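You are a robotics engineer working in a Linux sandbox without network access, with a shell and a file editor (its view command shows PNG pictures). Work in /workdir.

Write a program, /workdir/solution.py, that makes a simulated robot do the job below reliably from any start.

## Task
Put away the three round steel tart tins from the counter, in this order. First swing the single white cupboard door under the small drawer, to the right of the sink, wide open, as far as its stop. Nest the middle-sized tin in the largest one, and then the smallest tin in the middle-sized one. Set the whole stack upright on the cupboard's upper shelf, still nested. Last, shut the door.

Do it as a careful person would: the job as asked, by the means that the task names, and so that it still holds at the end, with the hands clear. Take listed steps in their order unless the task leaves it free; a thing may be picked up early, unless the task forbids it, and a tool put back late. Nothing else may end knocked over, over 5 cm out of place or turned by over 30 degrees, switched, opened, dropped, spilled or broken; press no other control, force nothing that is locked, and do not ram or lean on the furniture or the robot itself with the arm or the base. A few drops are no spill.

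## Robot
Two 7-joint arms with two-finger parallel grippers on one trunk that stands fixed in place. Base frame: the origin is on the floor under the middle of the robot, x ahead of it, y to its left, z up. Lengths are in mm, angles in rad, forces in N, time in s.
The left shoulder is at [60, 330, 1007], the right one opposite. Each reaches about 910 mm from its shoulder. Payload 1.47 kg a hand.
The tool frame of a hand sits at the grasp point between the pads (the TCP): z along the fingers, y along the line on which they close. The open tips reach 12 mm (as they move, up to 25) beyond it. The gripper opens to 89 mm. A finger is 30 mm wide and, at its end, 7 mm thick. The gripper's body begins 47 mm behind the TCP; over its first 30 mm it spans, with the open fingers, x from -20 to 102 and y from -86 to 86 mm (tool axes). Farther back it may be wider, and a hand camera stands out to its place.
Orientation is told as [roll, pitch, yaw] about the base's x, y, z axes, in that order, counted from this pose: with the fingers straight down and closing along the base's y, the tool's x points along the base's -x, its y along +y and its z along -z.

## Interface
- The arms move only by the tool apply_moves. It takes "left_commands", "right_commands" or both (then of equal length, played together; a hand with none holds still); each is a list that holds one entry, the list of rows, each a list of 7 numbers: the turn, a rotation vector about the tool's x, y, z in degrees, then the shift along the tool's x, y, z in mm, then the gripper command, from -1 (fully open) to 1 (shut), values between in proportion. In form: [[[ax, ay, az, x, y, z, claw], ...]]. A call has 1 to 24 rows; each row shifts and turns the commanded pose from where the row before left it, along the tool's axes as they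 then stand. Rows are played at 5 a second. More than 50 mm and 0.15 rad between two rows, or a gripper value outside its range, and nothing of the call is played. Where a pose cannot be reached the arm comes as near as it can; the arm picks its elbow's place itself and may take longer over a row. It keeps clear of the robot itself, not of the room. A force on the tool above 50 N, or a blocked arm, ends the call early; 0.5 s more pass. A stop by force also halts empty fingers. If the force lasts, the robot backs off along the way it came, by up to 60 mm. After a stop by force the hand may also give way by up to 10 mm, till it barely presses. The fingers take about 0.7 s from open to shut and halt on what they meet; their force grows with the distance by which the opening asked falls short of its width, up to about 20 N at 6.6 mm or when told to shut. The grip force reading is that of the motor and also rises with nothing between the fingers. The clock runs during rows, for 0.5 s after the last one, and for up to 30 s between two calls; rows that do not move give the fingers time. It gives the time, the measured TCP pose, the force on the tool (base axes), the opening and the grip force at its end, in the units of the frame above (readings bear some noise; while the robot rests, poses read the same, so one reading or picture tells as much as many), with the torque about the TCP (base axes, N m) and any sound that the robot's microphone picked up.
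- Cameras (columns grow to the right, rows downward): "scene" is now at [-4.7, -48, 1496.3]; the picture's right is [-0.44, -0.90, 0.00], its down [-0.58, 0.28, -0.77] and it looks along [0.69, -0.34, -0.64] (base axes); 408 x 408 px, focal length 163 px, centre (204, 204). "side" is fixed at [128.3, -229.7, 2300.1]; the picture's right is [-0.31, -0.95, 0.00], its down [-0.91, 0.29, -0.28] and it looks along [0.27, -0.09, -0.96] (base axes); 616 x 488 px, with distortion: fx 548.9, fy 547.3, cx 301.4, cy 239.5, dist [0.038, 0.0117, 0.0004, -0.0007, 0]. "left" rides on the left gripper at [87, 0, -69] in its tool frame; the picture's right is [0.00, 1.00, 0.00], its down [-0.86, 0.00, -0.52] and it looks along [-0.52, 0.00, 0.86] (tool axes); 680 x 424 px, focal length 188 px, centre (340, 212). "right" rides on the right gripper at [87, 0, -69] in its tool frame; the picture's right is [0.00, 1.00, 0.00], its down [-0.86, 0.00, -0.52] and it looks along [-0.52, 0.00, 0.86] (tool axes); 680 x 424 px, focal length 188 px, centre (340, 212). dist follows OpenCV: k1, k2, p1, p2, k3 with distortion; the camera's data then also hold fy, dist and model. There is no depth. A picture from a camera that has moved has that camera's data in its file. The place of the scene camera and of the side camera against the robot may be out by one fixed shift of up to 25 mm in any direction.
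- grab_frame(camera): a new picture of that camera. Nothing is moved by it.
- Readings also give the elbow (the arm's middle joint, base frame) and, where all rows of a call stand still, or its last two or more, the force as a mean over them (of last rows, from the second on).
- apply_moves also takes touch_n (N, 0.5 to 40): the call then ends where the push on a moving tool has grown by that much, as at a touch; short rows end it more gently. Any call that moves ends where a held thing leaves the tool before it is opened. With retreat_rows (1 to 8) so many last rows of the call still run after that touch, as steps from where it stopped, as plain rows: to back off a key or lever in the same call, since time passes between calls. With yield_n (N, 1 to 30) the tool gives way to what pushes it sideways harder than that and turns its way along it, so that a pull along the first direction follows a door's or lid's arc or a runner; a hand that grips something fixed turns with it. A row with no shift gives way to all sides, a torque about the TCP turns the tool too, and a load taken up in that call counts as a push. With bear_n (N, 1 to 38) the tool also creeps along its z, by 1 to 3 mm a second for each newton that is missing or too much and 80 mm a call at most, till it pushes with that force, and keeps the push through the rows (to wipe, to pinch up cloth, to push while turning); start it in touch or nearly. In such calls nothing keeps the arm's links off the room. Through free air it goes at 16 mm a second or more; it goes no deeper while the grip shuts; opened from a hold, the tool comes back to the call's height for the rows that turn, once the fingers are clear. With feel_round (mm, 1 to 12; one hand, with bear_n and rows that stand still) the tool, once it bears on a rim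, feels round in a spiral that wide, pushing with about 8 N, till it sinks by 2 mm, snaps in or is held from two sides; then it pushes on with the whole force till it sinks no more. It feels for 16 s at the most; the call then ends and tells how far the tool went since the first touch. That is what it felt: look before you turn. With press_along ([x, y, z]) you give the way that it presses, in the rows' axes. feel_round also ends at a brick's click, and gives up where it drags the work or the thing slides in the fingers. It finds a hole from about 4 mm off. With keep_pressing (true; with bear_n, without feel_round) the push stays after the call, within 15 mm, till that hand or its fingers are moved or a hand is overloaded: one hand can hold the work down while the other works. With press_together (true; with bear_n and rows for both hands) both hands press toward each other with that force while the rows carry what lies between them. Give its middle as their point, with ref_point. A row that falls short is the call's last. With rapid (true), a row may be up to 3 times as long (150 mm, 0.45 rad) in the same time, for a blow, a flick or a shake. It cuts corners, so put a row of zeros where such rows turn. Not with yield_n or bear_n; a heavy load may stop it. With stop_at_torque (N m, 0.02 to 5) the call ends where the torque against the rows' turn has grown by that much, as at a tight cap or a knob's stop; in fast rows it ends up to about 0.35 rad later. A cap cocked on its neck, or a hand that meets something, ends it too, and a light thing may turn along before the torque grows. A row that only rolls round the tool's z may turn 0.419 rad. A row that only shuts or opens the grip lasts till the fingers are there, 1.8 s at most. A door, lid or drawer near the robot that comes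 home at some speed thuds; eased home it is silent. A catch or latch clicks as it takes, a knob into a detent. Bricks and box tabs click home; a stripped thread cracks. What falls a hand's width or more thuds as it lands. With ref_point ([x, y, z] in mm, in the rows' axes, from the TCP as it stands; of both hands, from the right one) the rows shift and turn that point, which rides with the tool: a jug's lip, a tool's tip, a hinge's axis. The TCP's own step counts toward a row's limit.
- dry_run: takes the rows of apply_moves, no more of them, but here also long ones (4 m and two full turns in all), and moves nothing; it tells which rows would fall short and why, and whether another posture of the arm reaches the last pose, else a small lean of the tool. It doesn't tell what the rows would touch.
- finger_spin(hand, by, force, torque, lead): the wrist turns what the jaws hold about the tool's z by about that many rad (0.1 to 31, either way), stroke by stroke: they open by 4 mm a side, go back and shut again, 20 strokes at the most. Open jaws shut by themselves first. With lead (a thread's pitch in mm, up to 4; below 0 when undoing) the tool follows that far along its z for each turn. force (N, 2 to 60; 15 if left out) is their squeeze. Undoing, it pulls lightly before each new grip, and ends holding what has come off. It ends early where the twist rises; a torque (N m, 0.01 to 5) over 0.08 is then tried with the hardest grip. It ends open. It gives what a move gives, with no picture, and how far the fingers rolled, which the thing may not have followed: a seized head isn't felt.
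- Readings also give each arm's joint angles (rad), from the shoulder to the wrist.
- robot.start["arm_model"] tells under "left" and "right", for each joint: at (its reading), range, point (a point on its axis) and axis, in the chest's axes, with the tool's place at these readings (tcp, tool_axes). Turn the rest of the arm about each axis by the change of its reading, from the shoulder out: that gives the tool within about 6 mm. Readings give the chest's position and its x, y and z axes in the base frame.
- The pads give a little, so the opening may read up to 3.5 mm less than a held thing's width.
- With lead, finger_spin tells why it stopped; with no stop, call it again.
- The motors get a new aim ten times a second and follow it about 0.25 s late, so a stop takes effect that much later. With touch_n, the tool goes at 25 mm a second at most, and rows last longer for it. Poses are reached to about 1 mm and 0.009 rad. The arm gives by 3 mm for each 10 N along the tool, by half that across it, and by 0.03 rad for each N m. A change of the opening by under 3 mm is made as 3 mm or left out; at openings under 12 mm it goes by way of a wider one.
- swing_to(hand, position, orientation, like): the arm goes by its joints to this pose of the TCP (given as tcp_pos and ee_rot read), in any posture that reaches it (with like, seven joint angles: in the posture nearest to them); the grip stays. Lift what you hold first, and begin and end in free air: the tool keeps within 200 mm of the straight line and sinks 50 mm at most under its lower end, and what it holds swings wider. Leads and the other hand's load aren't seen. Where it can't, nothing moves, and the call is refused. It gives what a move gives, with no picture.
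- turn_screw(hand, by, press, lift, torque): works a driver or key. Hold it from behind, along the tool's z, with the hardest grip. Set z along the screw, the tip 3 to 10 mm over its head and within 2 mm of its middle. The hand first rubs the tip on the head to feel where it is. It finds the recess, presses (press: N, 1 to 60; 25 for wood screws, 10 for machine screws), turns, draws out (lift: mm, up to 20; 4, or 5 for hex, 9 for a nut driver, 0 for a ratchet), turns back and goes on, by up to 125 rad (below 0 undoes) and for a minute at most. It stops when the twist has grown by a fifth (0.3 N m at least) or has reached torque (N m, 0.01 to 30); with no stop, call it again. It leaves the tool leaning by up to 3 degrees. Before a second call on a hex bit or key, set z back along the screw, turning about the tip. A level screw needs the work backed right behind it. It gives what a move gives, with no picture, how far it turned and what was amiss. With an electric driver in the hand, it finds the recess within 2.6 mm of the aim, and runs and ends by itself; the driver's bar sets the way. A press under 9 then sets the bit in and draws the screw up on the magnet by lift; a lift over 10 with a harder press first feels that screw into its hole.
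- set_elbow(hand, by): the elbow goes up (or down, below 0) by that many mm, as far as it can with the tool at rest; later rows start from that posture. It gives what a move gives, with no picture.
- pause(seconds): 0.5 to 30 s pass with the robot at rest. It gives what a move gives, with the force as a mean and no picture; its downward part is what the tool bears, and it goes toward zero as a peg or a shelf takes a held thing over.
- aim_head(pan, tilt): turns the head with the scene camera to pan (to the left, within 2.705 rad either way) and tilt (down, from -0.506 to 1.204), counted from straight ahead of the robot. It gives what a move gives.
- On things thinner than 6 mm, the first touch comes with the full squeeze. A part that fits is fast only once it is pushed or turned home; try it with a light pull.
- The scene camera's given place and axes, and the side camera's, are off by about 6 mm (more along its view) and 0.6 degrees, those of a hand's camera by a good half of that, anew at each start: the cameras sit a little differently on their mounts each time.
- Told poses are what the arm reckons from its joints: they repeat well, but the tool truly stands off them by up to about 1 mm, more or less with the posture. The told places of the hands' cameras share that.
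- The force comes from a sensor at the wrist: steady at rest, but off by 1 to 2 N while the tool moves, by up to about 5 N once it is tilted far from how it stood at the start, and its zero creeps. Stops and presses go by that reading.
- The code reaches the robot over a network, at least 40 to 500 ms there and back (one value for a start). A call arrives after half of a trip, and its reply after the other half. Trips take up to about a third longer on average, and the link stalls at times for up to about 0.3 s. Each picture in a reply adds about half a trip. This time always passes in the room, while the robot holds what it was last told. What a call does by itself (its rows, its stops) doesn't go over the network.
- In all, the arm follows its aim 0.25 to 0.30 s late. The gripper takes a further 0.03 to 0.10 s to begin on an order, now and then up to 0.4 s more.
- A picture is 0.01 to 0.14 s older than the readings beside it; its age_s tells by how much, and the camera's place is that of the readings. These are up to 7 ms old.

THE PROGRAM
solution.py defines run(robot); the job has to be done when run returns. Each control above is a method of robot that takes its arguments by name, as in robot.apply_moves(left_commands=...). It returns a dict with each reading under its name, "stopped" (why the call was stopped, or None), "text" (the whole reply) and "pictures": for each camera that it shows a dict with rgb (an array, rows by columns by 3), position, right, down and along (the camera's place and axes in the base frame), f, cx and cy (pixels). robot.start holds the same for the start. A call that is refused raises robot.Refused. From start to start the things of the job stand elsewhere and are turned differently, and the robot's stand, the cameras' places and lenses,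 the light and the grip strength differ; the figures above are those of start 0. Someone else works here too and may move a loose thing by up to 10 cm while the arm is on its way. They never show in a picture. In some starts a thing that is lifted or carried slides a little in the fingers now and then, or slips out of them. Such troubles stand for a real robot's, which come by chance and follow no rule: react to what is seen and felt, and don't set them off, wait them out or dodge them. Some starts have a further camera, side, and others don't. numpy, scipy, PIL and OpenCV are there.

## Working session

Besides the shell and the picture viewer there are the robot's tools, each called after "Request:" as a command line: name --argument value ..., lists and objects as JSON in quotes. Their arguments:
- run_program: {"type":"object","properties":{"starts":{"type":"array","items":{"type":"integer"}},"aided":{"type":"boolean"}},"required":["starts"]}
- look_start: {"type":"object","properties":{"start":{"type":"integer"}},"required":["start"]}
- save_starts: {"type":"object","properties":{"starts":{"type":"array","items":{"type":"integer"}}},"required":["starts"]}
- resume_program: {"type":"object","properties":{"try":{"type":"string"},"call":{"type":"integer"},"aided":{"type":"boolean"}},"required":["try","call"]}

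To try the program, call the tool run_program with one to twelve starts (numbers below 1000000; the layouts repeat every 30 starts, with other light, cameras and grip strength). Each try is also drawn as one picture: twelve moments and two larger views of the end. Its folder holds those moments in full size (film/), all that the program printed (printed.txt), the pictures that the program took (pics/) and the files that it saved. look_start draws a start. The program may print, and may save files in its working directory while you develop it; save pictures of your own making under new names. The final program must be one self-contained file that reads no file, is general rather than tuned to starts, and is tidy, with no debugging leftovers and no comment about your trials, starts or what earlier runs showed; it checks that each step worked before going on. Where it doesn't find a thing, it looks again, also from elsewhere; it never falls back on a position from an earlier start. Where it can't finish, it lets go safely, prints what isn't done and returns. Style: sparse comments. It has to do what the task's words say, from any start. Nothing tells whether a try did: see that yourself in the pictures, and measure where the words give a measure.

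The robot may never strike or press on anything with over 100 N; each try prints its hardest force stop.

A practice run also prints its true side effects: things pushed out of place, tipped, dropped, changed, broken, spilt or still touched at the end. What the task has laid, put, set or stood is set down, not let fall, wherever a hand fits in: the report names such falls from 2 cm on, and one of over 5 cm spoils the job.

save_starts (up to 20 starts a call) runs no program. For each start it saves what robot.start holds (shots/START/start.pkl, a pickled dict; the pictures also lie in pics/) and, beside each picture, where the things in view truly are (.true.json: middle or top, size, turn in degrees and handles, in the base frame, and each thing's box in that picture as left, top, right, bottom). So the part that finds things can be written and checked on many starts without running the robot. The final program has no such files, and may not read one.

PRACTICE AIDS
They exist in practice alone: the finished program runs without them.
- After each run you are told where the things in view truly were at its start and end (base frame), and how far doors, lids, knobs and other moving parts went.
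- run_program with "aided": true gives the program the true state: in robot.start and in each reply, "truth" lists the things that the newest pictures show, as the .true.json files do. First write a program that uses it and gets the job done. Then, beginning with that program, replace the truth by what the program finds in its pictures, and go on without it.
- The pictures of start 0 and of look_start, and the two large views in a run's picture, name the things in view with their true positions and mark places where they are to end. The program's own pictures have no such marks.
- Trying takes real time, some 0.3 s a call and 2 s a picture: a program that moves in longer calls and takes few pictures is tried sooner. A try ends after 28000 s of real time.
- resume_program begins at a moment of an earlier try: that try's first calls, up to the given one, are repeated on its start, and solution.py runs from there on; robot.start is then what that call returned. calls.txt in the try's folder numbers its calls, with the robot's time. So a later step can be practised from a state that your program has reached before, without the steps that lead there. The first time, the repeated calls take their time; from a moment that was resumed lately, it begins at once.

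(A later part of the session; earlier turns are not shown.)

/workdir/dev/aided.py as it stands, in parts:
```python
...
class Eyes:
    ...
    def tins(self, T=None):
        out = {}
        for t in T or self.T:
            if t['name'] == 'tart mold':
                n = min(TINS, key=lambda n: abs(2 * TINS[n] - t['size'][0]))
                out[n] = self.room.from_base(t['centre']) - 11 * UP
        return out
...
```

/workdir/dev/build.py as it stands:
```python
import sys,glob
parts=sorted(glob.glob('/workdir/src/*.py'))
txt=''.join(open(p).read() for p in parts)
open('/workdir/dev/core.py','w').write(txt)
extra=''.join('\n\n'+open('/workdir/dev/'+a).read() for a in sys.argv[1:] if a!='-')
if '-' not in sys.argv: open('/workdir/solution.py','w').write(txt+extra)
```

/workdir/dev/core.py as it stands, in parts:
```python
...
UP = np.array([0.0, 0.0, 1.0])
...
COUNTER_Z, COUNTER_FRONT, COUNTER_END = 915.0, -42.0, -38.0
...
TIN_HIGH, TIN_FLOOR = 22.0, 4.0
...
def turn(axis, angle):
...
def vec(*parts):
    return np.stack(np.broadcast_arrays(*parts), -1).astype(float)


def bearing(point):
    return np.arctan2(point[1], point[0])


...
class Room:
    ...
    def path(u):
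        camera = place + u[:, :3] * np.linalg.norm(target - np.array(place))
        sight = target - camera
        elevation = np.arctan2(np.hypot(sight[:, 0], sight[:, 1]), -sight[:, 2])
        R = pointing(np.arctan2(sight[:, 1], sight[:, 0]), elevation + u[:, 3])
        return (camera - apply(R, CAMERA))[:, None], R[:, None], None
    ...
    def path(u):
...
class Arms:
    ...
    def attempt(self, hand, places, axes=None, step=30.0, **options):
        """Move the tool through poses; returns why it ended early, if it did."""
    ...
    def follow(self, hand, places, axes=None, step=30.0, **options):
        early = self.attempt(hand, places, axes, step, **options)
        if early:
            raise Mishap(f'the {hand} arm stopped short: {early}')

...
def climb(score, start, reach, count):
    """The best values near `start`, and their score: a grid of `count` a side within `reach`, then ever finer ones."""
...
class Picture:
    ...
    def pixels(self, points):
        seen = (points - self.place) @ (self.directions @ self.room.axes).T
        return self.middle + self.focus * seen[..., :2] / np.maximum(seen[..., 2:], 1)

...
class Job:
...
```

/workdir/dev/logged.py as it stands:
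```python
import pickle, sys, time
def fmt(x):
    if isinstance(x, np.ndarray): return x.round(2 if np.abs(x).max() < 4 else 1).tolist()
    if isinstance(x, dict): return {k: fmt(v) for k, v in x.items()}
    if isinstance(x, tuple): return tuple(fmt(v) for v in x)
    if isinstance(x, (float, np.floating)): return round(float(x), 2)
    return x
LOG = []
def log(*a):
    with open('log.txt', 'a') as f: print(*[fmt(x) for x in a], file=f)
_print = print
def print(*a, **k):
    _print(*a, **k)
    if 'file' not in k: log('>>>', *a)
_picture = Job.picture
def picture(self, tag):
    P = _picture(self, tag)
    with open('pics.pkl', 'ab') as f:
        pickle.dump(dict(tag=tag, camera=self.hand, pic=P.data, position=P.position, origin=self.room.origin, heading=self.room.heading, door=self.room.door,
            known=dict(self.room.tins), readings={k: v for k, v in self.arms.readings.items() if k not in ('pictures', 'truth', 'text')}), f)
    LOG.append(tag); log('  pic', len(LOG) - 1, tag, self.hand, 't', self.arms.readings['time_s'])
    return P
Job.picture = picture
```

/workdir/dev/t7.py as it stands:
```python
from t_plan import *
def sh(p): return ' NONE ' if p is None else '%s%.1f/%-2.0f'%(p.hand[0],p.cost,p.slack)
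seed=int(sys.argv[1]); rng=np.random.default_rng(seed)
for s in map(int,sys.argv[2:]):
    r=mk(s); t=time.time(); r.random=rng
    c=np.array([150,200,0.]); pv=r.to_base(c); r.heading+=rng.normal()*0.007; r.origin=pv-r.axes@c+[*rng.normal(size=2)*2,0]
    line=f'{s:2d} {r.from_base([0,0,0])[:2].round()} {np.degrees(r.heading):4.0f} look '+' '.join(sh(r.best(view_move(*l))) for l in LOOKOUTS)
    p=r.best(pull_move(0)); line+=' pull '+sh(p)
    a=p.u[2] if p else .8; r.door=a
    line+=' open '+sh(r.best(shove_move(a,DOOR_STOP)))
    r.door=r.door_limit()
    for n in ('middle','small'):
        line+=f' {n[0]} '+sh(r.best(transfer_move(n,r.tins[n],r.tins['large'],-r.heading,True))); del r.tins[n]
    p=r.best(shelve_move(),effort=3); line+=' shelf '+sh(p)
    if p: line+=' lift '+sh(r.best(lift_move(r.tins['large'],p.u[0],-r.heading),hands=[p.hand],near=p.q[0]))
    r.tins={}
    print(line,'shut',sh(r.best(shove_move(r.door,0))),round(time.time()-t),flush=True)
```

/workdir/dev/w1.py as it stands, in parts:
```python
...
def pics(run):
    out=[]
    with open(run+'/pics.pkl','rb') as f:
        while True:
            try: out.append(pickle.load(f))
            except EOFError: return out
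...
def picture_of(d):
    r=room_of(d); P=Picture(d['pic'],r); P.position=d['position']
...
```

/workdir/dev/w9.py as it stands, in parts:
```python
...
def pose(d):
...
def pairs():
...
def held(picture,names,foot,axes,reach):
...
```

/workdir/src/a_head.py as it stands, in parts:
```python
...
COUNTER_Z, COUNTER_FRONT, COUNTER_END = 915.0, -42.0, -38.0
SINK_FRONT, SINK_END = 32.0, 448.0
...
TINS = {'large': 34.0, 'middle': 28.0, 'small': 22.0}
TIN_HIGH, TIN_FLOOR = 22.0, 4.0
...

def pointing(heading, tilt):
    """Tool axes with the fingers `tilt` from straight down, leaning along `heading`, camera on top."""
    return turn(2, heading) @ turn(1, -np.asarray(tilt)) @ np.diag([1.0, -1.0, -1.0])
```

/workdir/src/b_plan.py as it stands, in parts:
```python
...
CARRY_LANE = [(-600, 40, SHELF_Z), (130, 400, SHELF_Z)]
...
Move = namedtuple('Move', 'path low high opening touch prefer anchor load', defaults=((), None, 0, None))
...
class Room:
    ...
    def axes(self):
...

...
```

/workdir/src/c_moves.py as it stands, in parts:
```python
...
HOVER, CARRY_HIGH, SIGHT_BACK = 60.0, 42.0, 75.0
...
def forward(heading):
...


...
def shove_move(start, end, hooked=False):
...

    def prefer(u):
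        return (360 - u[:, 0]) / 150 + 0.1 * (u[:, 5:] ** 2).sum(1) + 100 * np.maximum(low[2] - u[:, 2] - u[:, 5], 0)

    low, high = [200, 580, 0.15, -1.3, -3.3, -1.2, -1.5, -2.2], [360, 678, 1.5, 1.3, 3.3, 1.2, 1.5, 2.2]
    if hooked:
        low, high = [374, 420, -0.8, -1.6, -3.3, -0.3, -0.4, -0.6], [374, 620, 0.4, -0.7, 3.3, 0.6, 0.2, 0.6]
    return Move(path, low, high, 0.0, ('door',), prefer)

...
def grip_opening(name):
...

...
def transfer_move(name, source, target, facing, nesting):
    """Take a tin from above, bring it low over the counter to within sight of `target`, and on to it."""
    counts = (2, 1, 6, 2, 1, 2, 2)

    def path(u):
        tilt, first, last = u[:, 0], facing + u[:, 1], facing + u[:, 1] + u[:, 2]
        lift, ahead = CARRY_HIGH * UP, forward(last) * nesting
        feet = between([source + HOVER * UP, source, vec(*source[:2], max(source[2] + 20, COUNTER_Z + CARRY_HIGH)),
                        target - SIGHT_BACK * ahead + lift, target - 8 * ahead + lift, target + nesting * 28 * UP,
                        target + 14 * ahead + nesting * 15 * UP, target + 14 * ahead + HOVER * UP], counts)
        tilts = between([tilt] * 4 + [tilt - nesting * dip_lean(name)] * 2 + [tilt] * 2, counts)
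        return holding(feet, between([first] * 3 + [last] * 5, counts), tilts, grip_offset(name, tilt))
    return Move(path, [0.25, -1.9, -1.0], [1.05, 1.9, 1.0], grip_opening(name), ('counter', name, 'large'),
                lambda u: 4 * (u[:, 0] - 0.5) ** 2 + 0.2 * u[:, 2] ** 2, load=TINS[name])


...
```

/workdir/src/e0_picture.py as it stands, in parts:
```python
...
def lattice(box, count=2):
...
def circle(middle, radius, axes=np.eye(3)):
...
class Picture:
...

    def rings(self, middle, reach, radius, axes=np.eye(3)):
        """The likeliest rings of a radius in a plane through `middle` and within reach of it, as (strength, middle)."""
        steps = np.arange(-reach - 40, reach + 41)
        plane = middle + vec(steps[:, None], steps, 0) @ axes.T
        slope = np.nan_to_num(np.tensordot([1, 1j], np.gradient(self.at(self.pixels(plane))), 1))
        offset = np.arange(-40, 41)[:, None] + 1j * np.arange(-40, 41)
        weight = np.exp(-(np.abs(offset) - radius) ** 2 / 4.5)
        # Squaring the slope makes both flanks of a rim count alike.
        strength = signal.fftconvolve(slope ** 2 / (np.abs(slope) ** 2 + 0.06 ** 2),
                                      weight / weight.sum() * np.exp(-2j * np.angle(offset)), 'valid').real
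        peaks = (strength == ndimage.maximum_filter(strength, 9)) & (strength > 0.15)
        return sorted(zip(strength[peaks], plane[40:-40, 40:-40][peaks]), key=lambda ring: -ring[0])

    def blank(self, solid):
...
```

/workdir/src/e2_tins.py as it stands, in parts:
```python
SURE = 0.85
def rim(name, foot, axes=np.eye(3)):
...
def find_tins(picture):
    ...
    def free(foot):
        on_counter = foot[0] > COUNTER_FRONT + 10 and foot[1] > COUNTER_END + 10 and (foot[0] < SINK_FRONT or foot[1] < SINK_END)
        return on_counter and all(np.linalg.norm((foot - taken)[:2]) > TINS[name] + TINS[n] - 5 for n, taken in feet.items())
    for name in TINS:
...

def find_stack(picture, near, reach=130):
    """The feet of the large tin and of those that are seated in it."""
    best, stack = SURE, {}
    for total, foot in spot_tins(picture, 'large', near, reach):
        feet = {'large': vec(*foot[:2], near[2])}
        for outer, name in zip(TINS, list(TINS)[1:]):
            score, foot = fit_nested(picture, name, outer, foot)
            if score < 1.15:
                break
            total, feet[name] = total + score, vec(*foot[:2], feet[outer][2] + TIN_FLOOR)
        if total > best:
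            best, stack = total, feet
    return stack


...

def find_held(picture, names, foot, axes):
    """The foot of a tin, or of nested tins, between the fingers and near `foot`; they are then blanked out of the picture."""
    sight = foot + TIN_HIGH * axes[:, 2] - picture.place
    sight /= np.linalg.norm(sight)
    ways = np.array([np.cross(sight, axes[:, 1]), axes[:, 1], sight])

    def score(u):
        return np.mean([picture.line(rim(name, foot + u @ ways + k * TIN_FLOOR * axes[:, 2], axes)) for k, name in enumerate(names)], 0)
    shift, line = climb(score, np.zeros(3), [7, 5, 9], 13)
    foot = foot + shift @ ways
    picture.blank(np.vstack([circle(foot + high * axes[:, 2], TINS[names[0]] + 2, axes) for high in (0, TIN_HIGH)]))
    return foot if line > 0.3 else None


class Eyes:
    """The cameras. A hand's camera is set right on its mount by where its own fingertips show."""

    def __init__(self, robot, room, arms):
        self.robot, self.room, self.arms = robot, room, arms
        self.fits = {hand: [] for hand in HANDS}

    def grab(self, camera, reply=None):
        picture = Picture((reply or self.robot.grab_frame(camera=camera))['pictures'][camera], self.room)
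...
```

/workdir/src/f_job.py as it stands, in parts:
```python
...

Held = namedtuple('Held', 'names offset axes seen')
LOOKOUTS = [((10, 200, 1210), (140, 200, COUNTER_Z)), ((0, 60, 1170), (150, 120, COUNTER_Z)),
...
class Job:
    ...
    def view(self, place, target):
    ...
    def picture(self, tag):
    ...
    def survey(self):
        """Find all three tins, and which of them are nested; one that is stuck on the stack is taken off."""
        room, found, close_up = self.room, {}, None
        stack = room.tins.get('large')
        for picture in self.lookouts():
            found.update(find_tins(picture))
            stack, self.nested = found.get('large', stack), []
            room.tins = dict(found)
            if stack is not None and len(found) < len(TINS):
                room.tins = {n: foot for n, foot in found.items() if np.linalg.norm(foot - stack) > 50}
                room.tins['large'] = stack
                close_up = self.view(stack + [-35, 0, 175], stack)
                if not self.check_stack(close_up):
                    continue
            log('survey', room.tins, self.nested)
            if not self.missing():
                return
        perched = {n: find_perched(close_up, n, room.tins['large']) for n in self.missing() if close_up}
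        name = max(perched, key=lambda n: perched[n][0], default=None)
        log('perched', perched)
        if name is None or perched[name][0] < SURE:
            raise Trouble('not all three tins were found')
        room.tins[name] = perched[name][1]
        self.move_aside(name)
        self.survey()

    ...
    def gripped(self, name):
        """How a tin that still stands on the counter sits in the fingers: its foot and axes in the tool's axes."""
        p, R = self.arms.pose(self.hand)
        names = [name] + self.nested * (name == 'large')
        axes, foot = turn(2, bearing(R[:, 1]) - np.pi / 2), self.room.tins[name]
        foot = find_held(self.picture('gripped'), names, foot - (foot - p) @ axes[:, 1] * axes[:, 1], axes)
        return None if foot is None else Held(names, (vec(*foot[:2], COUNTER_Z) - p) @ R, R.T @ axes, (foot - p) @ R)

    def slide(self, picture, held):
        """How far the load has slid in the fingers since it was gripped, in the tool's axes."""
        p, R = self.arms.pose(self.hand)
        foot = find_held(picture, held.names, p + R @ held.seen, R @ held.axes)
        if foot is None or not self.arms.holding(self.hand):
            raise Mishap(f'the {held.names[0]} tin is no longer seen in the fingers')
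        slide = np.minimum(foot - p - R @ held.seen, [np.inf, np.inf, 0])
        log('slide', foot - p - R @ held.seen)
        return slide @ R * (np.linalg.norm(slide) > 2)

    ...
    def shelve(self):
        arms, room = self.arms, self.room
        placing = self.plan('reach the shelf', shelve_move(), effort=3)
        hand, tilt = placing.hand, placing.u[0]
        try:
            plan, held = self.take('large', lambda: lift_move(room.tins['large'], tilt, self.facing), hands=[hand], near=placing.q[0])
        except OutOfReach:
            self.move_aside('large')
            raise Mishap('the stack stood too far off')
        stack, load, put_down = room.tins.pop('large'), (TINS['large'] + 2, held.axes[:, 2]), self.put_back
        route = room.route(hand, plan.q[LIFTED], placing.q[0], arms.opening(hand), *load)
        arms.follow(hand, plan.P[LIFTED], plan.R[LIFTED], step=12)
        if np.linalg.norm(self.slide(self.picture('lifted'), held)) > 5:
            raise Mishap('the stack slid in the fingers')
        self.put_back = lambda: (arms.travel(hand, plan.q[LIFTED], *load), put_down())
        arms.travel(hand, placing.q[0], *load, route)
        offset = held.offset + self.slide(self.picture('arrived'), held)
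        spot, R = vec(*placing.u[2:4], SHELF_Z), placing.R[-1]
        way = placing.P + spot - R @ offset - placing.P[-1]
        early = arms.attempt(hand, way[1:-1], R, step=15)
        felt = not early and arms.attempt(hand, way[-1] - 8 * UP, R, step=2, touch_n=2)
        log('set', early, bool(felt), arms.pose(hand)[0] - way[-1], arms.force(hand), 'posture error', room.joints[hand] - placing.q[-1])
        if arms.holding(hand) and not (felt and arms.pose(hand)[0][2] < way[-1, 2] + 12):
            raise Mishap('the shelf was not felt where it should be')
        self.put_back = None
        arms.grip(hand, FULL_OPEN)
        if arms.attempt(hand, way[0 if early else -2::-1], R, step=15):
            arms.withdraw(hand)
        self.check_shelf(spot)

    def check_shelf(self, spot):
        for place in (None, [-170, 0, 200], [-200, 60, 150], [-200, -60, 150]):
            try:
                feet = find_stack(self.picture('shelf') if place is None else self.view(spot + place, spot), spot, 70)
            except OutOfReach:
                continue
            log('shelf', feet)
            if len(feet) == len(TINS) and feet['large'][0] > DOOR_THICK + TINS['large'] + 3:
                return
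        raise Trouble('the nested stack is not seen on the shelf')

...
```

```bash
cd /workdir && export OMP_NUM_THREADS=1 && ./py - <<'E'
def edit(p,*pairs):
    p='/workdir/src/'+p; s=open(p).read()
    for a,b in pairs:
        assert s.count(a)==1,(p,a,s.count(a)); s=s.replace(a,b)
    open(p,'w').write(s)
edit('a_head.py',('''def pointing(heading, tilt):''','''def inland(points):
    """How far points lie inside the edges of the counter's top."""
    x, y = points[..., 0], points[..., 1]
    return np.minimum(np.minimum(x - COUNTER_FRONT, y - COUNTER_END), np.maximum(SINK_FRONT - x, SINK_END - y))


def pointing(heading, tilt):'''))
edit('c_moves.py',('''    return Move(path, [0.25, -1.9, -1.0], [1.05, 1.9, 1.0], grip_opening(name), ('counter', name, 'large'),
                lambda u: 4 * (u[:, 0] - 0.5) ** 2 + 0.2 * u[:, 2] ** 2, load=TINS[name])
''','''
    def prefer(u):
        overhang = np.maximum(40 - inland(target - SIGHT_BACK * nesting * forward(facing + u[:, 1] + u[:, 2])), 0)
        return 4 * (u[:, 0] - 0.5) ** 2 + 0.2 * u[:, 2] ** 2 + np.minimum(overhang / 15, 3)
    return Move(path, [0.25, -1.9, -1.0], [1.05, 1.9, 1.0], grip_opening(name), ('counter', name, 'large'), prefer,
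                load=TINS[name])
'''))
edit('e2_tins.py',('''        on_counter = foot[0] > COUNTER_FRONT + 10 and foot[1] > COUNTER_END + 10 and (foot[0] < SINK_FRONT or foot[1] < SINK_END)
        return on_counter and all(''','''        return inland(foot) > 5 and all('''),
('''def find_stack(picture, near, reach=130):''','''def find_stack(picture, near, reach=130, seated=1.15):'''),
('''if score < 1.15:''','''if score < seated:'''),
('''    """The foot of a tin, or of nested tins, between the fingers and near `foot`; they are then blanked out of the picture."""''',
'''    """A tin, or nested tins, between the fingers and near `foot`, as (score, foot); they are then blanked out."""'''),
('''        return np.mean([picture.line(rim(name, foot + u @ ways + k * TIN_FLOOR * axes[:, 2], axes)) for k, name in enumerate(names)], 0)
    shift, line = climb(score, np.zeros(3), [7, 5, 9], 13)
''','''        rims = [rim(name, foot + u @ ways + k * TIN_FLOOR * axes[:, 2], axes) for k, name in enumerate(names)]
        return np.mean([picture.line(curve) for curve in rims], 0) - 0.015 * np.linalg.norm(u, axis=1)
    shift, line = climb(score, np.zeros(3), [7, 3, 9], 13)
'''),
('''    return foot if line > 0.3 else None''','''    return line, foot'''))
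edit('f_job.py',('''        foot = find_held(self.picture('gripped'), names, foot - (foot - p) @ axes[:, 1] * axes[:, 1], axes)
        return None if foot is None else Held(''','''        score, foot = find_held(self.picture('gripped'), names, foot - (foot - p) @ axes[:, 1] * axes[:, 1], axes)
        return None if score < 0.25 else Held('''),
('''    def slide(self, picture, held):''','''    def slide(self, picture, held, least=0.25):'''),
('''        foot = find_held(picture, held.names, p + R @ held.seen, R @ held.axes)
        if foot is None or not''','''        score, foot = find_held(picture, held.names, p + R @ held.seen, R @ held.axes)
        if score < least or not'''),
("log('slide', foot - p - R @ held.seen)","log('slide', foot - p - R @ held.seen); log('score', score)"),
("self.slide(self.picture('arrived'), held)","self.slide(self.picture('arrived'), held, least=0)"),
("        stack, load, put_down = room.tins.pop('large'), (TINS['large'] + 2, held.axes[:, 2]), self.put_back\n",
 "        load, put_down, on_counter = (TINS['large'] + 2, held.axes[:, 2]), self.put_back, room.tins\n        room.tins = {}\n"),
('''        for place in (None, [-170, 0, 200], [-200, 60, 150], [-200, -60, 150]):
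            try:
                feet = find_stack(self.picture('shelf') if place is None else self.view(spot + place, spot), spot, 70)
''','''        self.room.tins = {'large': spot}
        for place in (None, [-120, 0, 180], [-150, 60, 150], [-150, -60, 150]):
            try:
                feet = find_stack(self.picture('shelf') if place is None else self.view(spot + place, spot), spot, 70, 0.6)
'''))
edit('f_job.py',("        load, put_down, on_counter = (TINS['large'] + 2, held.axes[:, 2]), self.put_back, room.tins\n        room.tins = {}\n","        room.tins, load, put_down = {}, (TINS['large'] + 2, held.axes[:, 2]), self.put_back\n"))
E
./py dev/build.py -; timeout 570 ./py dev/t7.py 1 2 6 14 15 16 17 19 24 25 26 27 28 29 | cut -c1-200
```

```text
 2 [-603. -191.]    0 look l0.1/86 l0.1/51 l0.1/90 l0.1/78 pull l2.2/4  open l0.5/28 m l0.2/30 s l0.2/35 shelf l0.3/30 lift l0.9/30 shut l1.1/29 22
 6 [-601.  260.]    0 look r0.2/35 r0.1/59 l0.2/53 r0.2/74 pull l1.8/6  open l0.5/30 m r0.5/30 s r1.0/29 shelf r0.8/28 lift r0.8/31 shut r0.7/30 20
14 [-554.  601.]   -0 look r0.1/90 r0.1/90 r0.1/57 r0.1/79 pull r2.1/4  open r0.7/24 m r0.1/30 s r0.3/32 shelf r0.3/31 lift r0.8/30 shut r0.9/24 14
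15 [-501.  553.]   45 look l0.2/35 r0.2/69 l0.1/64 l0.2/74 pull r1.7/6  open r0.5/32 m l0.4/30 s l0.2/35 shelf l1.0/20 lift l1.2/24 shut r1.7/19 15
16 [-601.  149.]   -1 look l0.2/38 r0.1/47 l0.1/60 l0.2/77 pull l1.7/6  open l0.5/27 m l0.7/31 s l0.3/35 shelf l0.8/27 lift l1.0/31 shut r1.0/27 14
17 [-603. -191.]  -45 look r0.2/88 r0.1/50 l0.4/33 r0.3/54 pull l2.0/3  open l1.1/13 m r0.2/28 s r0.5/34 shelf r2.4/13 lift r1.1/21 shut r1.2/27 19
19 [-653.  204.]   -0 look r0.2/63 r0.1/52 l0.1/50 r0.3/59 pull l1.7/6  open l0.4/32 m r0.8/18 s r0.6/26 shelf r4.5/1  lift r1.0/30 shut r1.0/28 21
24 [-502. -192.]  -45 look l0.2/64 r0.1/44 l0.2/80 r0.3/83 pull r1.9/5  open l0.6/23 m r0.2/30 s r0.2/33 shelf r1.4/24 lift r1.2/20 shut l4.0/1  19
25 [-601.  261.]    0 look r0.2/36 r0.1/58 l0.1/56 r0.2/75 pull l1.8/6  open l0.8/31 m r0.2/30 s l0.5/32 shelf r0.8/26 lift r0.8/31 shut r0.7/29 18
26 [-601. -188.]    0 look l0.1/85 l0.1/43 l0.1/90 l0.1/80 pull l2.1/4  open l0.5/26 m l0.4/31 s l1.7/33 shelf l0.3/29 lift l1.0/30 shut l0.7/24 15
27 [-546. -250.]  -91 look r0.1/57 r0.1/37 r0.2/36 r0.1/67 pull r1.9/3  open r0.4/28 m r0.1/30 s r0.2/35 shelf r0.4/30 lift r1.0/30 shut  NONE  23
28 [-650.  110.]    0 look l0.2/52 r0.2/67 l0.1/65 l0.2/86 pull l1.7/6  open l0.3/30 m l2.9/2  s  NONE  shelf l1.4/23 lift l2.1/2  shut r0.8/28 26
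29 [-603.  259.]    0 look r0.2/35 r0.1/55 l0.1/51 r0.2/76 pull l1.8/6  open l0.7/26 m r0.9/23 s l1.0/28 shelf r1.0/25 lift r0.8/32 shut r0.9/32 14
```

```bash
cd /workdir && export OMP_NUM_THREADS=1 && cat > dev/jam.py <<'E'
JAMS = {'middle': [(7, 0), (-14, 3), (3, 36), (0, -5)], 'small': [(6, 2), (-12, 0), (0, 34), (-4, -3)]}
_enter = Job.enter
def bad_enter(self, name, mouth, heading, tilt, offset):
    if not JAMS[name]:
        return _enter(self, name, mouth, heading, tilt, offset)
    d = JAMS[name].pop(0)
    log('JAM', name, d)
    arms, hand = self.arms, self.hand
    R = pointing(heading, tilt)
    P = mouth + turn(2, heading) @ [*d, 0] - R @ offset
    arms.follow(hand, P + 12 * UP, R, step=15)
    arms.attempt(hand, P - 3 * UP, R, step=2, touch_n=1.5)
Job.enter = bad_enter
Job.shelve = lambda self: None
Job.open_door = lambda self: None
Job.shut_door = lambda self: None
E
./py dev/build.py logged.py jam.py
```

```text
(no output)
```

Request:
run_program --starts '[202,186]'

```text
start 202: the program ran to its end; ended at 156 s after 86 calls; force stops 0; side effects: none; picture: runs/024_start202/film.png
truly, at the start (base frame, mm): pan cabinet door middle [608.0, -164.0, 413.0], turned to 0.0 degrees (shut 0.0, open 105.0); tart mold middle [666.0, -51.0, 926.0], turned -21.0 degrees; tart mold middle [710.0, -216.0, 926.0], turned -131.0 degrees; tart mold middle [719.0, 34.0, 926.0], turned -157.0 degrees
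truly, at the end (base frame, mm): pan cabinet door middle [608.0, -164.0, 413.0], turned to 0.0 degrees (shut 0.0, open 105.0); tart mold middle [712.0, -240.0, 930.0], turned -7.0 degrees; tart mold middle [712.0, -239.0, 926.0], turned -133.0 degrees; tart mold middle [711.0, -241.0, 934.0], turned -132.0 degrees
truly, parts that move: pan cabinet door turns from 0 (shut) to 105 (open) degrees: 0 at the start, 0 to 0 on the way, 0 at the end; dishwasher start button slides from 0 (shut) to 3 (open) mm: -0 at the start, -0 to -0 on the way, -0 at the end; cutlery drawer slides from 0 (shut) to 359 (open) mm: 0 at the start, 0 to 0 on the way, 0 at the end; hand soap pump slides from 0 (shut) to 14 (open) mm: -0 at the start, -0 to -0 on the way, -0 at the end
Trying again: the middle tin did not go in.
Trying again: the middle tin could not be gripped.
The tins stand nested on the upper shelf and the door is shut.

start 186: the program ran to its end; ended at 648 s after 420 calls; force stops 0; side effects: cookie cutter tipped; picture: runs/024_start186/film.png
truly, at the start (base frame, mm): pan cabinet door middle [608.0, -64.0, 413.0], turned to 0.0 degrees (shut 0.0, open 105.0); tart mold middle [719.0, 49.0, 926.0], turned 129.0 degrees; tart mold middle [761.0, -219.0, 926.0], turned 59.0 degrees; tart mold middle [824.0, 33.0, 926.0], turned 61.0 degrees
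truly, at the end (base frame, mm): pan cabinet door middle [608.0, -64.0, 413.0], turned to 0.0 degrees (shut 0.0, open 105.0); tart mold middle [761.0, -220.0, 930.0], turned 107.0 degrees; tart mold middle [761.0, -220.0, 926.0], turned 60.0 degrees; tart mold middle [800.0, -184.0, 937.0], turned -39.0 degrees; cutlery drawer middle [786.0, -62.0, 778.0], slid to 0.0 (shut 0.0, open 359.0); wine glass middle [1090.0, -115.0, 1015.0], turned -90.0 degrees; dish brush middle [950.0, 19.0, 930.0], turned 75.0 degrees; wine glass middle [1080.0, 10.0, 1015.0], turned -90.0 degrees; plug-in night light middle [1185.0, -185.0, 1087.0], turned -90.0 degrees
truly, parts that move: pan cabinet door turns from 0 (shut) to 105 (open) degrees: 0 at the start, 0 to 0 on the way, 0 at the end; cutlery drawer slides from 0 (shut) to 359 (open) mm: 0 at the start, 0 to 0 on the way, 0 at the end
Trying again: the small tin slid in the fingers.
Trying again: the small tin did not go in.
Trying again: the small tin did not go in.
Trying again: the small tin did not go in.
Trying again: the small tin could not be gripped.
Trying again: the small tin could not be gripped.
Trying again: the small tin could not be gripped.
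Trying again: the small tin could not be gripped.
Trying again: the small tin could not be gripped.
Trying again: the small tin could not be gripped.
Trying again: the small tin could not be gripped.
Stopped: the small tin could not be gripped. Not done: nest the small tin, set the stack on the shelf, shut the door, clear the hands.
```

```bash
cd /workdir && grep -v "^plan\|pic .* look\|^slide\|^score" runs/024_start202/log.txt | cut -c1-170 | sed -n 4,60p; echo ======; grep -v "^plan\|pic .* look\|^slide\|^score" runs/024_start186/log.txt | cut -c1-150 | sed -n 4,125p
```

```text
frame [602.8, -357.0, 0.0] 0.4
tins {'large': [108.6, 142.0, 915.0], 'middle': [64.9, 304.3, 915.0], 'small': [116.4, 386.9, 915.0]}
width 52.0 [-0.1, 0.0, 0.4]
  pic 4 gripped right t 38.1
  pic 5 sight right t 42.7
target [107.6, 139.3, 915.0]
JAM middle (7, 0)
  pic 6 stack right t 50.9
stack {'large': [108.8, 139.9, 915.0]}
>>> Trying again: the middle tin did not go in.
  pic 7 view right t 60.2
  pic 8 view right t 63.1
stack {'large': [109.0, 140.9, 915.0]}
survey {'small': [117.8, 388.0, 915.0], 'large': [109.0, 140.9, 915.0]} []
  pic 9 view right t 67.7
  pic 10 view right t 72.9
stack {'large': [108.7, 140.6, 915.0]}
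survey {'small': [116.1, 384.6, 915.0], 'large': [108.7, 140.6, 915.0]} []
  pic 11 view right t 77.7
  pic 12 view right t 82.2
stack {'large': [108.8, 140.6, 915.0]}
survey {'small': [118.2, 390.9, 915.0], 'large': [108.8, 140.6, 915.0]} []
  pic 13 view right t 84.8
  pic 14 view right t 88.3
stack {'large': [108.7, 140.4, 915.0]}
survey {'small': [118.2, 390.9, 915.0], 'large': [108.7, 140.4, 915.0]} []
perched {'middle': (1.17, [108.7, 140.0, 930.7])}
width 10.5 [0.2, -0.0, 0.2]
>>> Trying again: the middle tin could not be gripped.
  pic 15 view right t 112.4
  pic 16 view right t 115.8
stack {'large': [110.6, 117.8, 915.0], 'middle': [109.9, 117.5, 919.0]}
survey {'small': [116.7, 387.2, 915.0], 'large': [110.6, 117.8, 915.0]} ['middle']
width 42.8 [0.4, -0.0, 0.5]
  pic 20 gripped right t 136.7
  pic 21 sight right t 142.4
target [109.1, 115.1, 919.0]
JAM small (6, 2)
  pic 22 stack right t 150.5
stack {'large': [109.9, 116.5, 915.0], 'middle': [109.6, 115.8, 919.0], 'small': [108.8, 115.0, 923.0]}
>>> The tins stand nested on the upper shelf and the door is shut.
======
strayed right [1.17, -0.01, -0.6, 1.87, -0.54, 0.74, 0.87] [0.96, -0.0, -0.39, 1.87, -0.54, 0.74, 0.87] 18.19
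  pic 0 view right t 17.0
edges [-4.6, -7.2, 0.0] -0.18 0.58 0.78 0.88 0.77
frame [600.7, -258.2, 0.0] 0.1
tins {'large': [157.7, 42.0, 915.0], 'middle': [117.2, 305.4, 915.0], 'small': [219.6, 288.9, 915.0]}
width 54.7 [0.3, -0.1, 0.0]
  pic 4 gripped right t 34.0
  pic 5 sight right t 38.1
target [159.7, 39.4, 915.0]
JAM middle (7, 0)
  pic 6 stack right t 45.3
stack {'large': [160.4, 39.5, 915.0], 'middle': [159.6, 39.7, 919.0]}
width 43.5 [0.4, -0.3, -0.3]
  pic 10 gripped right t 61.7
  pic 11 sight right t 65.8
target [158.8, 40.6, 919.0]
>>> Trying again: the small tin slid in the fingers.
  pic 12 view right t 81.9
  pic 13 view right t 84.5
stack {'large': [159.8, 39.5, 915.0], 'middle': [159.0, 39.9, 919.0]}
survey {'small': [218.5, 288.0, 915.0], 'large': [159.8, 39.5, 915.0]} ['middle']
width 43.5 [0.4, -0.2, 1.1]
  pic 17 gripped right t 102.4
  pic 18 sight right t 106.4
target [158.8, 40.9, 919.0]
JAM small (6, 2)
  pic 19 stack right t 113.6
stack {'large': [160.6, 39.5, 915.0], 'middle': [159.6, 40.4, 919.0]}
>>> Trying again: the small tin did not go in.
  pic 20 view right t 120.1
  pic 21 view right t 123.8
stack {'large': [159.9, 39.3, 915.0], 'middle': [159.1, 39.6, 919.0]}
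survey {'large': [159.9, 39.3, 915.0]} ['middle']
  pic 22 view right t 126.5
  pic 23 view right t 130.1
stack {'large': [160.3, 39.1, 915.0], 'middle': [159.6, 39.5, 919.0]}
survey {'large': [160.3, 39.1, 915.0]} ['middle']
  pic 24 view right t 134.3
  pic 25 view right t 139.3
stack {'large': [159.8, 39.3, 915.0], 'middle': [158.9, 39.5, 919.0]}
survey {'large': [159.8, 39.3, 915.0]} ['middle']
  pic 26 view right t 141.3
  pic 27 view right t 143.9
stack {'large': [159.8, 39.2, 915.0], 'middle': [159.0, 39.5, 919.0]}
survey {'large': [159.8, 39.2, 915.0]} ['middle']
perched {'small': (1.29, [158.6, 38.9, 934.0])}
width 40.8 [0.6, -0.3, 0.0]
  pic 29 view right t 170.7
  pic 30 view right t 173.5
stack {'large': [160.7, 38.4, 915.0], 'middle': [160.4, 38.7, 919.0]}
survey {'small': [39.5, 239.2, 915.0], 'large': [160.7, 38.4, 915.0]} ['middle']
width 42.8 [0.4, -0.4, 0.1]
  pic 34 gripped right t 189.8
  pic 35 sight right t 193.8
target [159.6, 39.9, 919.0]
JAM small (-12, 0)
  pic 36 stack right t 200.6
stack {'large': [160.5, 39.3, 915.0], 'middle': [160.4, 38.7, 919.0]}
>>> Trying again: the small tin did not go in.
  pic 37 view right t 207.0
  pic 38 view right t 209.5
stack {'large': [160.5, 38.7, 915.0], 'middle': [160.5, 38.7, 919.0]}
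survey {'large': [160.5, 38.7, 915.0]} ['middle']
strayed right [0.66, 0.02, -0.6, 2.4, -0.61, -0.51, 0.44] [0.54, 0.02, -0.47, 2.4, -0.6, -0.51, 0.42] 10.91
  pic 39 view right t 212.9
  pic 40 view right t 215.6
stack {'large': [160.7, 39.2, 915.0], 'middle': [160.4, 39.4, 919.0]}
survey {'large': [160.7, 39.2, 915.0]} ['middle']
  pic 41 view right t 219.6
  pic 42 view right t 225.2
stack {'large': [160.4, 38.9, 915.0], 'middle': [159.9, 39.3, 919.0]}
survey {'large': [160.4, 38.9, 915.0]} ['middle']
  pic 43 view right t 228.0
  pic 44 view right t 230.2
stack {'large': [160.7, 38.9, 915.0], 'middle': [160.0, 39.5, 919.0]}
survey {'large': [160.7, 38.9, 915.0]} ['middle']
perched {'small': (1.16, [151.6, 50.1, 941.9])}
width 40.8 [0.8, -0.3, 0.3]
  pic 46 view right t 259.1
  pic 47 view right t 262.0
stack {'large': [160.6, 38.4, 915.0], 'middle': [160.3, 38.6, 919.0]}
survey {'small': [29.8, 239.4, 915.0], 'large': [160.6, 38.4, 915.0]} ['middle']
width 40.8 [1.0, -0.2, -0.1]
  pic 51 gripped right t 278.6
  pic 52 sight right t 282.8
target [159.9, 39.8, 919.0]
JAM small (0, 34)
  pic 53 stack right t 289.8
stack {'large': [160.6, 39.1, 915.0], 'middle': [160.6, 39.6, 919.0]}
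>>> Trying again: the small tin did not go in.
  pic 54 view right t 296.2
  pic 55 view right t 298.9
stack {'large': [160.7, 38.6, 915.0], 'middle': [160.5, 38.9, 919.0]}
survey {'large': [160.7, 38.6, 915.0]} ['middle']
  pic 56 view right t 301.2
  pic 57 view right t 304.4
stack {'large': [160.5, 38.0, 915.0], 'middle': [160.4, 38.3, 919.0]}
survey {'large': [160.5, 38.0, 915.0]} ['middle']
  pic 58 view right t 310.3
  pic 59 view right t 316.1
stack {'large': [160.4, 38.1, 915.0], 'middle': [160.4, 38.4, 919.0]}
survey {'large': [160.4, 38.1, 915.0]} ['middle']
  pic 60 view right t 318.2
  pic 61 view right t 320.6
stack {'large': [160.6, 38.0, 915.0], 'middle': [160.3, 38.4, 919.0]}
survey {'large': [160.6, 38.0, 915.0]} ['middle']
perched {'small': (0.95, [157.5, 41.2, 934.4])}
width 0.0 [1.0, -0.6, 0.1]
>>> Trying again: the small tin could not be gripped.
strayed right [0.61, -0.02, -0.04, 1.9, -0.54, 0.72, 0.87] [0.72, -0.02, -0.16, 1.9, -0.55, 0.72, 0.88] 9.87
  pic 62 view right t 343.0
  pic 63 view right t 346.6
stack {'large': [160.0, 37.8, 915.0], 'middle': [159.8, 38.2, 919.0]}
survey {'large': [160.0, 37.8, 915.0]} ['middle']
  pic 64 view right t 349.9
  pic 65 view right t 352.8
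stack {'large': [160.3, 37.8, 915.0], 'middle': [160.1, 38.1, 919.0]}
survey {'large': [160.3, 37.8, 915.0]} ['middle']
  pic 66 view right t 357.6
  pic 67 view right t 363.0
stack {'large': [160.2, 38.0, 915.0], 'middle': [159.9, 38.5, 919.0]}
survey {'large': [160.2, 38.0, 915.0]} ['middle']
```

```bash
cd /workdir && export OMP_NUM_THREADS=1 && cat > dev/w11.py <<'E'
from w1 import *
def crop(d,pt,h=60,f=2.6):
    P=picture_of(d); c=P.pixels(np.array(pt,float)).round().astype(int)
    im=cv2.copyMakeBorder(np.array(d['pic']['rgb']),h,h,h,h,0)[c[1]:c[1]+2*h,c[0]:c[0]+2*h]
    return cv2.resize(im,None,fx=f,fy=f,interpolation=cv2.INTER_CUBIC)
if __name__=='__main__':
    A=pics('runs/024_start202'); B=pics('runs/024_start186')
    r1=[crop(A[k],[109,140,935],75,2.1) for k in (6,8,14,16)]
    r2=[crop(B[k],[160,39,935],75,2.1) for k in (27,44,53,61)]
    cv2.imwrite('view/w11.png',np.vstack([np.hstack(r1),np.hstack(r2)])[...,::-1])
E
./py dev/w11.py; grep -A2 "perched" runs/024_start202/log.txt | cut -c1-200;  grep -B3 "slid in" runs/024_start186/log.txt; grep "perched" runs/024_start186/log.txt | tail -6
```

```text
perched {'middle': (1.17, [108.7, 140.0, 930.7])}
plan take the middle tin right cost 0.1 slack 30 [0.52, -0.24, 0.0]
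width 10.5 [0.2, -0.0, 0.2]
slide [-1.5, 1.8, -5.4]
score 0.37
target [158.8, 40.6, 919.0]
>>> Trying again: the small tin slid in the fingers.
perched {'small': (0.99, [155.4, 38.1, 937.9])}
perched {'small': (0.92, [157.3, 41.2, 934.9])}
perched {'small': (0.97, [156.5, 36.2, 936.7])}
perched {'small': (0.95, [156.3, 36.7, 938.5])}
perched {'small': (0.96, [156.8, 41.2, 937.6])}
perched {'small': (0.97, [156.2, 37.0, 938.5])}
```

View /workdir/view/w11.png

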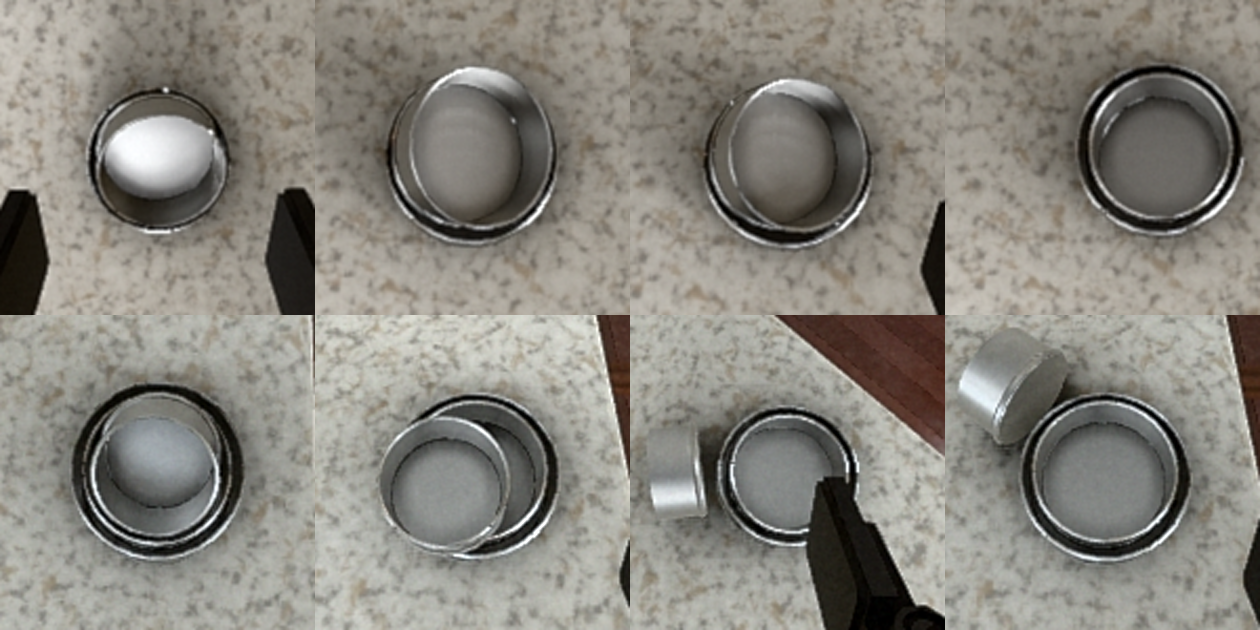

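```bash
cd /workdir && export OMP_NUM_THREADS=1 && cat > dev/ed.py <<'E'
def edit(p,*pairs):
    p='/workdir/src/'+p; s=open(p).read()
    for a,b in pairs:
        assert s.count(a)==1,(p,a,s.count(a)); s=s.replace(a,b)
    open(p,'w').write(s)
def span(p,a,b):
    s=open('/workdir/src/'+p).read(); i=s.index(a); return s[i:s.index(b,i)]
E
./py - <<'E'
import sys; sys.path.insert(0,'dev')
from ed import *
edit('e0_picture.py',('''    def rings(self''','''    def pattern(self, points):
        """The fine detail that shows at each set of points, scaled to length one."""
        fine, coarse = (cv2.GaussianBlur(self.colour[..., 1], (0, 0), blur) for blur in (0.6, 2))
        pixels = self.pixels(points)
        detail = ndimage.map_coordinates(np.tanh(6 * (fine - coarse)), [pixels[..., 1], pixels[..., 0]], order=1)
        return detail / (np.linalg.norm(detail, axis=-1, keepdims=True) + 1e-9)

    def rings(self'''))
edit('e2_tins.py',(span('e2_tins.py','def find_held','class Eyes'),'''def find_held(picture, names, foot, axes, before=None):
    """A tin or a stack between the fingers and near `foot`, as (score, foot, pattern); it is then blanked out.

    `before` is the pattern that it showed in an earlier picture.
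    """
    sight = foot + TIN_HIGH * axes[:, 2] - picture.place
    sight /= np.linalg.norm(sight)
    ways = np.array([np.cross(sight, axes[:, 1]), axes[:, 1], sight])
    disc = lattice([-1, 1] * 2, 41)
    disc = vec(*TINS[names[0]] * disc[np.linalg.norm(disc, axis=1) < 1].T, 14) @ axes.T

    def score(u):
        feet = foot + u @ ways
        rims = [picture.line(rim(name, feet + k * TIN_FLOOR * axes[:, 2], axes)) for k, name in enumerate(names)]
        alike = 0 if before is None else picture.pattern(feet[:, None] + disc) @ before
        return np.mean(rims, 0) + alike - 0.015 * np.linalg.norm(u, axis=1)
    shift, best = climb(score, np.zeros(3), [7, 3, 9], 13)
    foot = foot + shift @ ways
    picture.blank(np.vstack([circle(foot + high * axes[:, 2], TINS[names[0]] + 2, axes) for high in (0, TIN_HIGH)]))
    return best, foot, picture.pattern(foot + disc)


'''))
edit('f_job.py',("'names offset axes seen'","'names offset axes seen pattern'"),
("score, foot = find_held(self.picture('gripped'), names, foot - (foot - p) @ axes[:, 1] * axes[:, 1], axes)\n        return None if score < 0.25 else Held(names, (vec(*foot[:2], COUNTER_Z) - p) @ R, R.T @ axes, (foot - p) @ R)",
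 "score, foot, pattern = find_held(self.picture('gripped'), names, foot - (foot - p) @ axes[:, 1] * axes[:, 1], axes)\n        if score < 0.25:\n            return None\n        return Held(names, (vec(*foot[:2], COUNTER_Z) - p) @ R, R.T @ axes, (foot - p) @ R, pattern)"),
("score, foot = find_held(picture, held.names, p + R @ held.seen, R @ held.axes)","score, foot, _ = find_held(picture, held.names, p + R @ held.seen, R @ held.axes, held.pattern)"),
("least=0.25","least=0.5"),
("perched[name][0] < SURE","perched[name][0] < SURE + 0.2"))
E
./py dev/build.py -; rm dev/pairs.pkl; cat > dev/w12.py <<'E'
from w9 import *
import time
out=[];t=time.time()
for run,name,d,later in pairs():
    p,R=pose(d); names=[name] if name!='large' else [n for n in TINS if n=='large' or n not in d['known']]
    axes,foot=turn(2,bearing(R[:,1])-np.pi/2),d['known'][name]
    sc,f,pat=find_held(picture_of(d),names,foot-(foot-p)@axes[:,1]*axes[:,1],axes)
    for e in later:
        p2,R2=pose(e); ax=R2@R.T@axes; g=p2+R2@((f-p)@R)
        s2,f2,_=find_held(picture_of(e),names,g,ax,pat); u=(f2-g)@ax; out.append([*u,s2])
        if np.linalg.norm(u)>2 or s2<0.9: print('  ',run,name,e['tag'],u,round(s2,2))
out=np.array(out); np.set_printoptions(precision=2);print(len(out),np.median(np.abs(out),0),out.min(0),time.time()-t)
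E
./py dev/w12.py
```

```text
   125 large arrived [-0.5  2.5 -0.6] 1.26
   130 large arrived [-1.7  1.5 -5.1] 1.04
   151 large arrived [ 1.1  1.6 -1.2] 1.12
   167 large arrived [ 2.1  0.8 -0.5] 1.04
   169 large arrived [ 0.4  1.1 -0.5] 0.81
   174 large arrived [ 0.3  0.2 -0.1] 0.66
   182 large arrived [-1.4 -2.4  0. ] 0.91
   183 small sight [ 0.5 -0.2 -4.9] 1.36
   189 large arrived [-5.6  0.5 -5.2] 0.71
   192 large arrived [ 2.  -0.7 -0.1] 1.36
98 [0.26 0.31 0.28 1.55] [-5.57 -2.41 -5.23  0.66] 54.50705575942993
```

```bash
cd /workdir && export OMP_NUM_THREADS=1
./py dev/build.py logged.py
```

```text
(no output)
```

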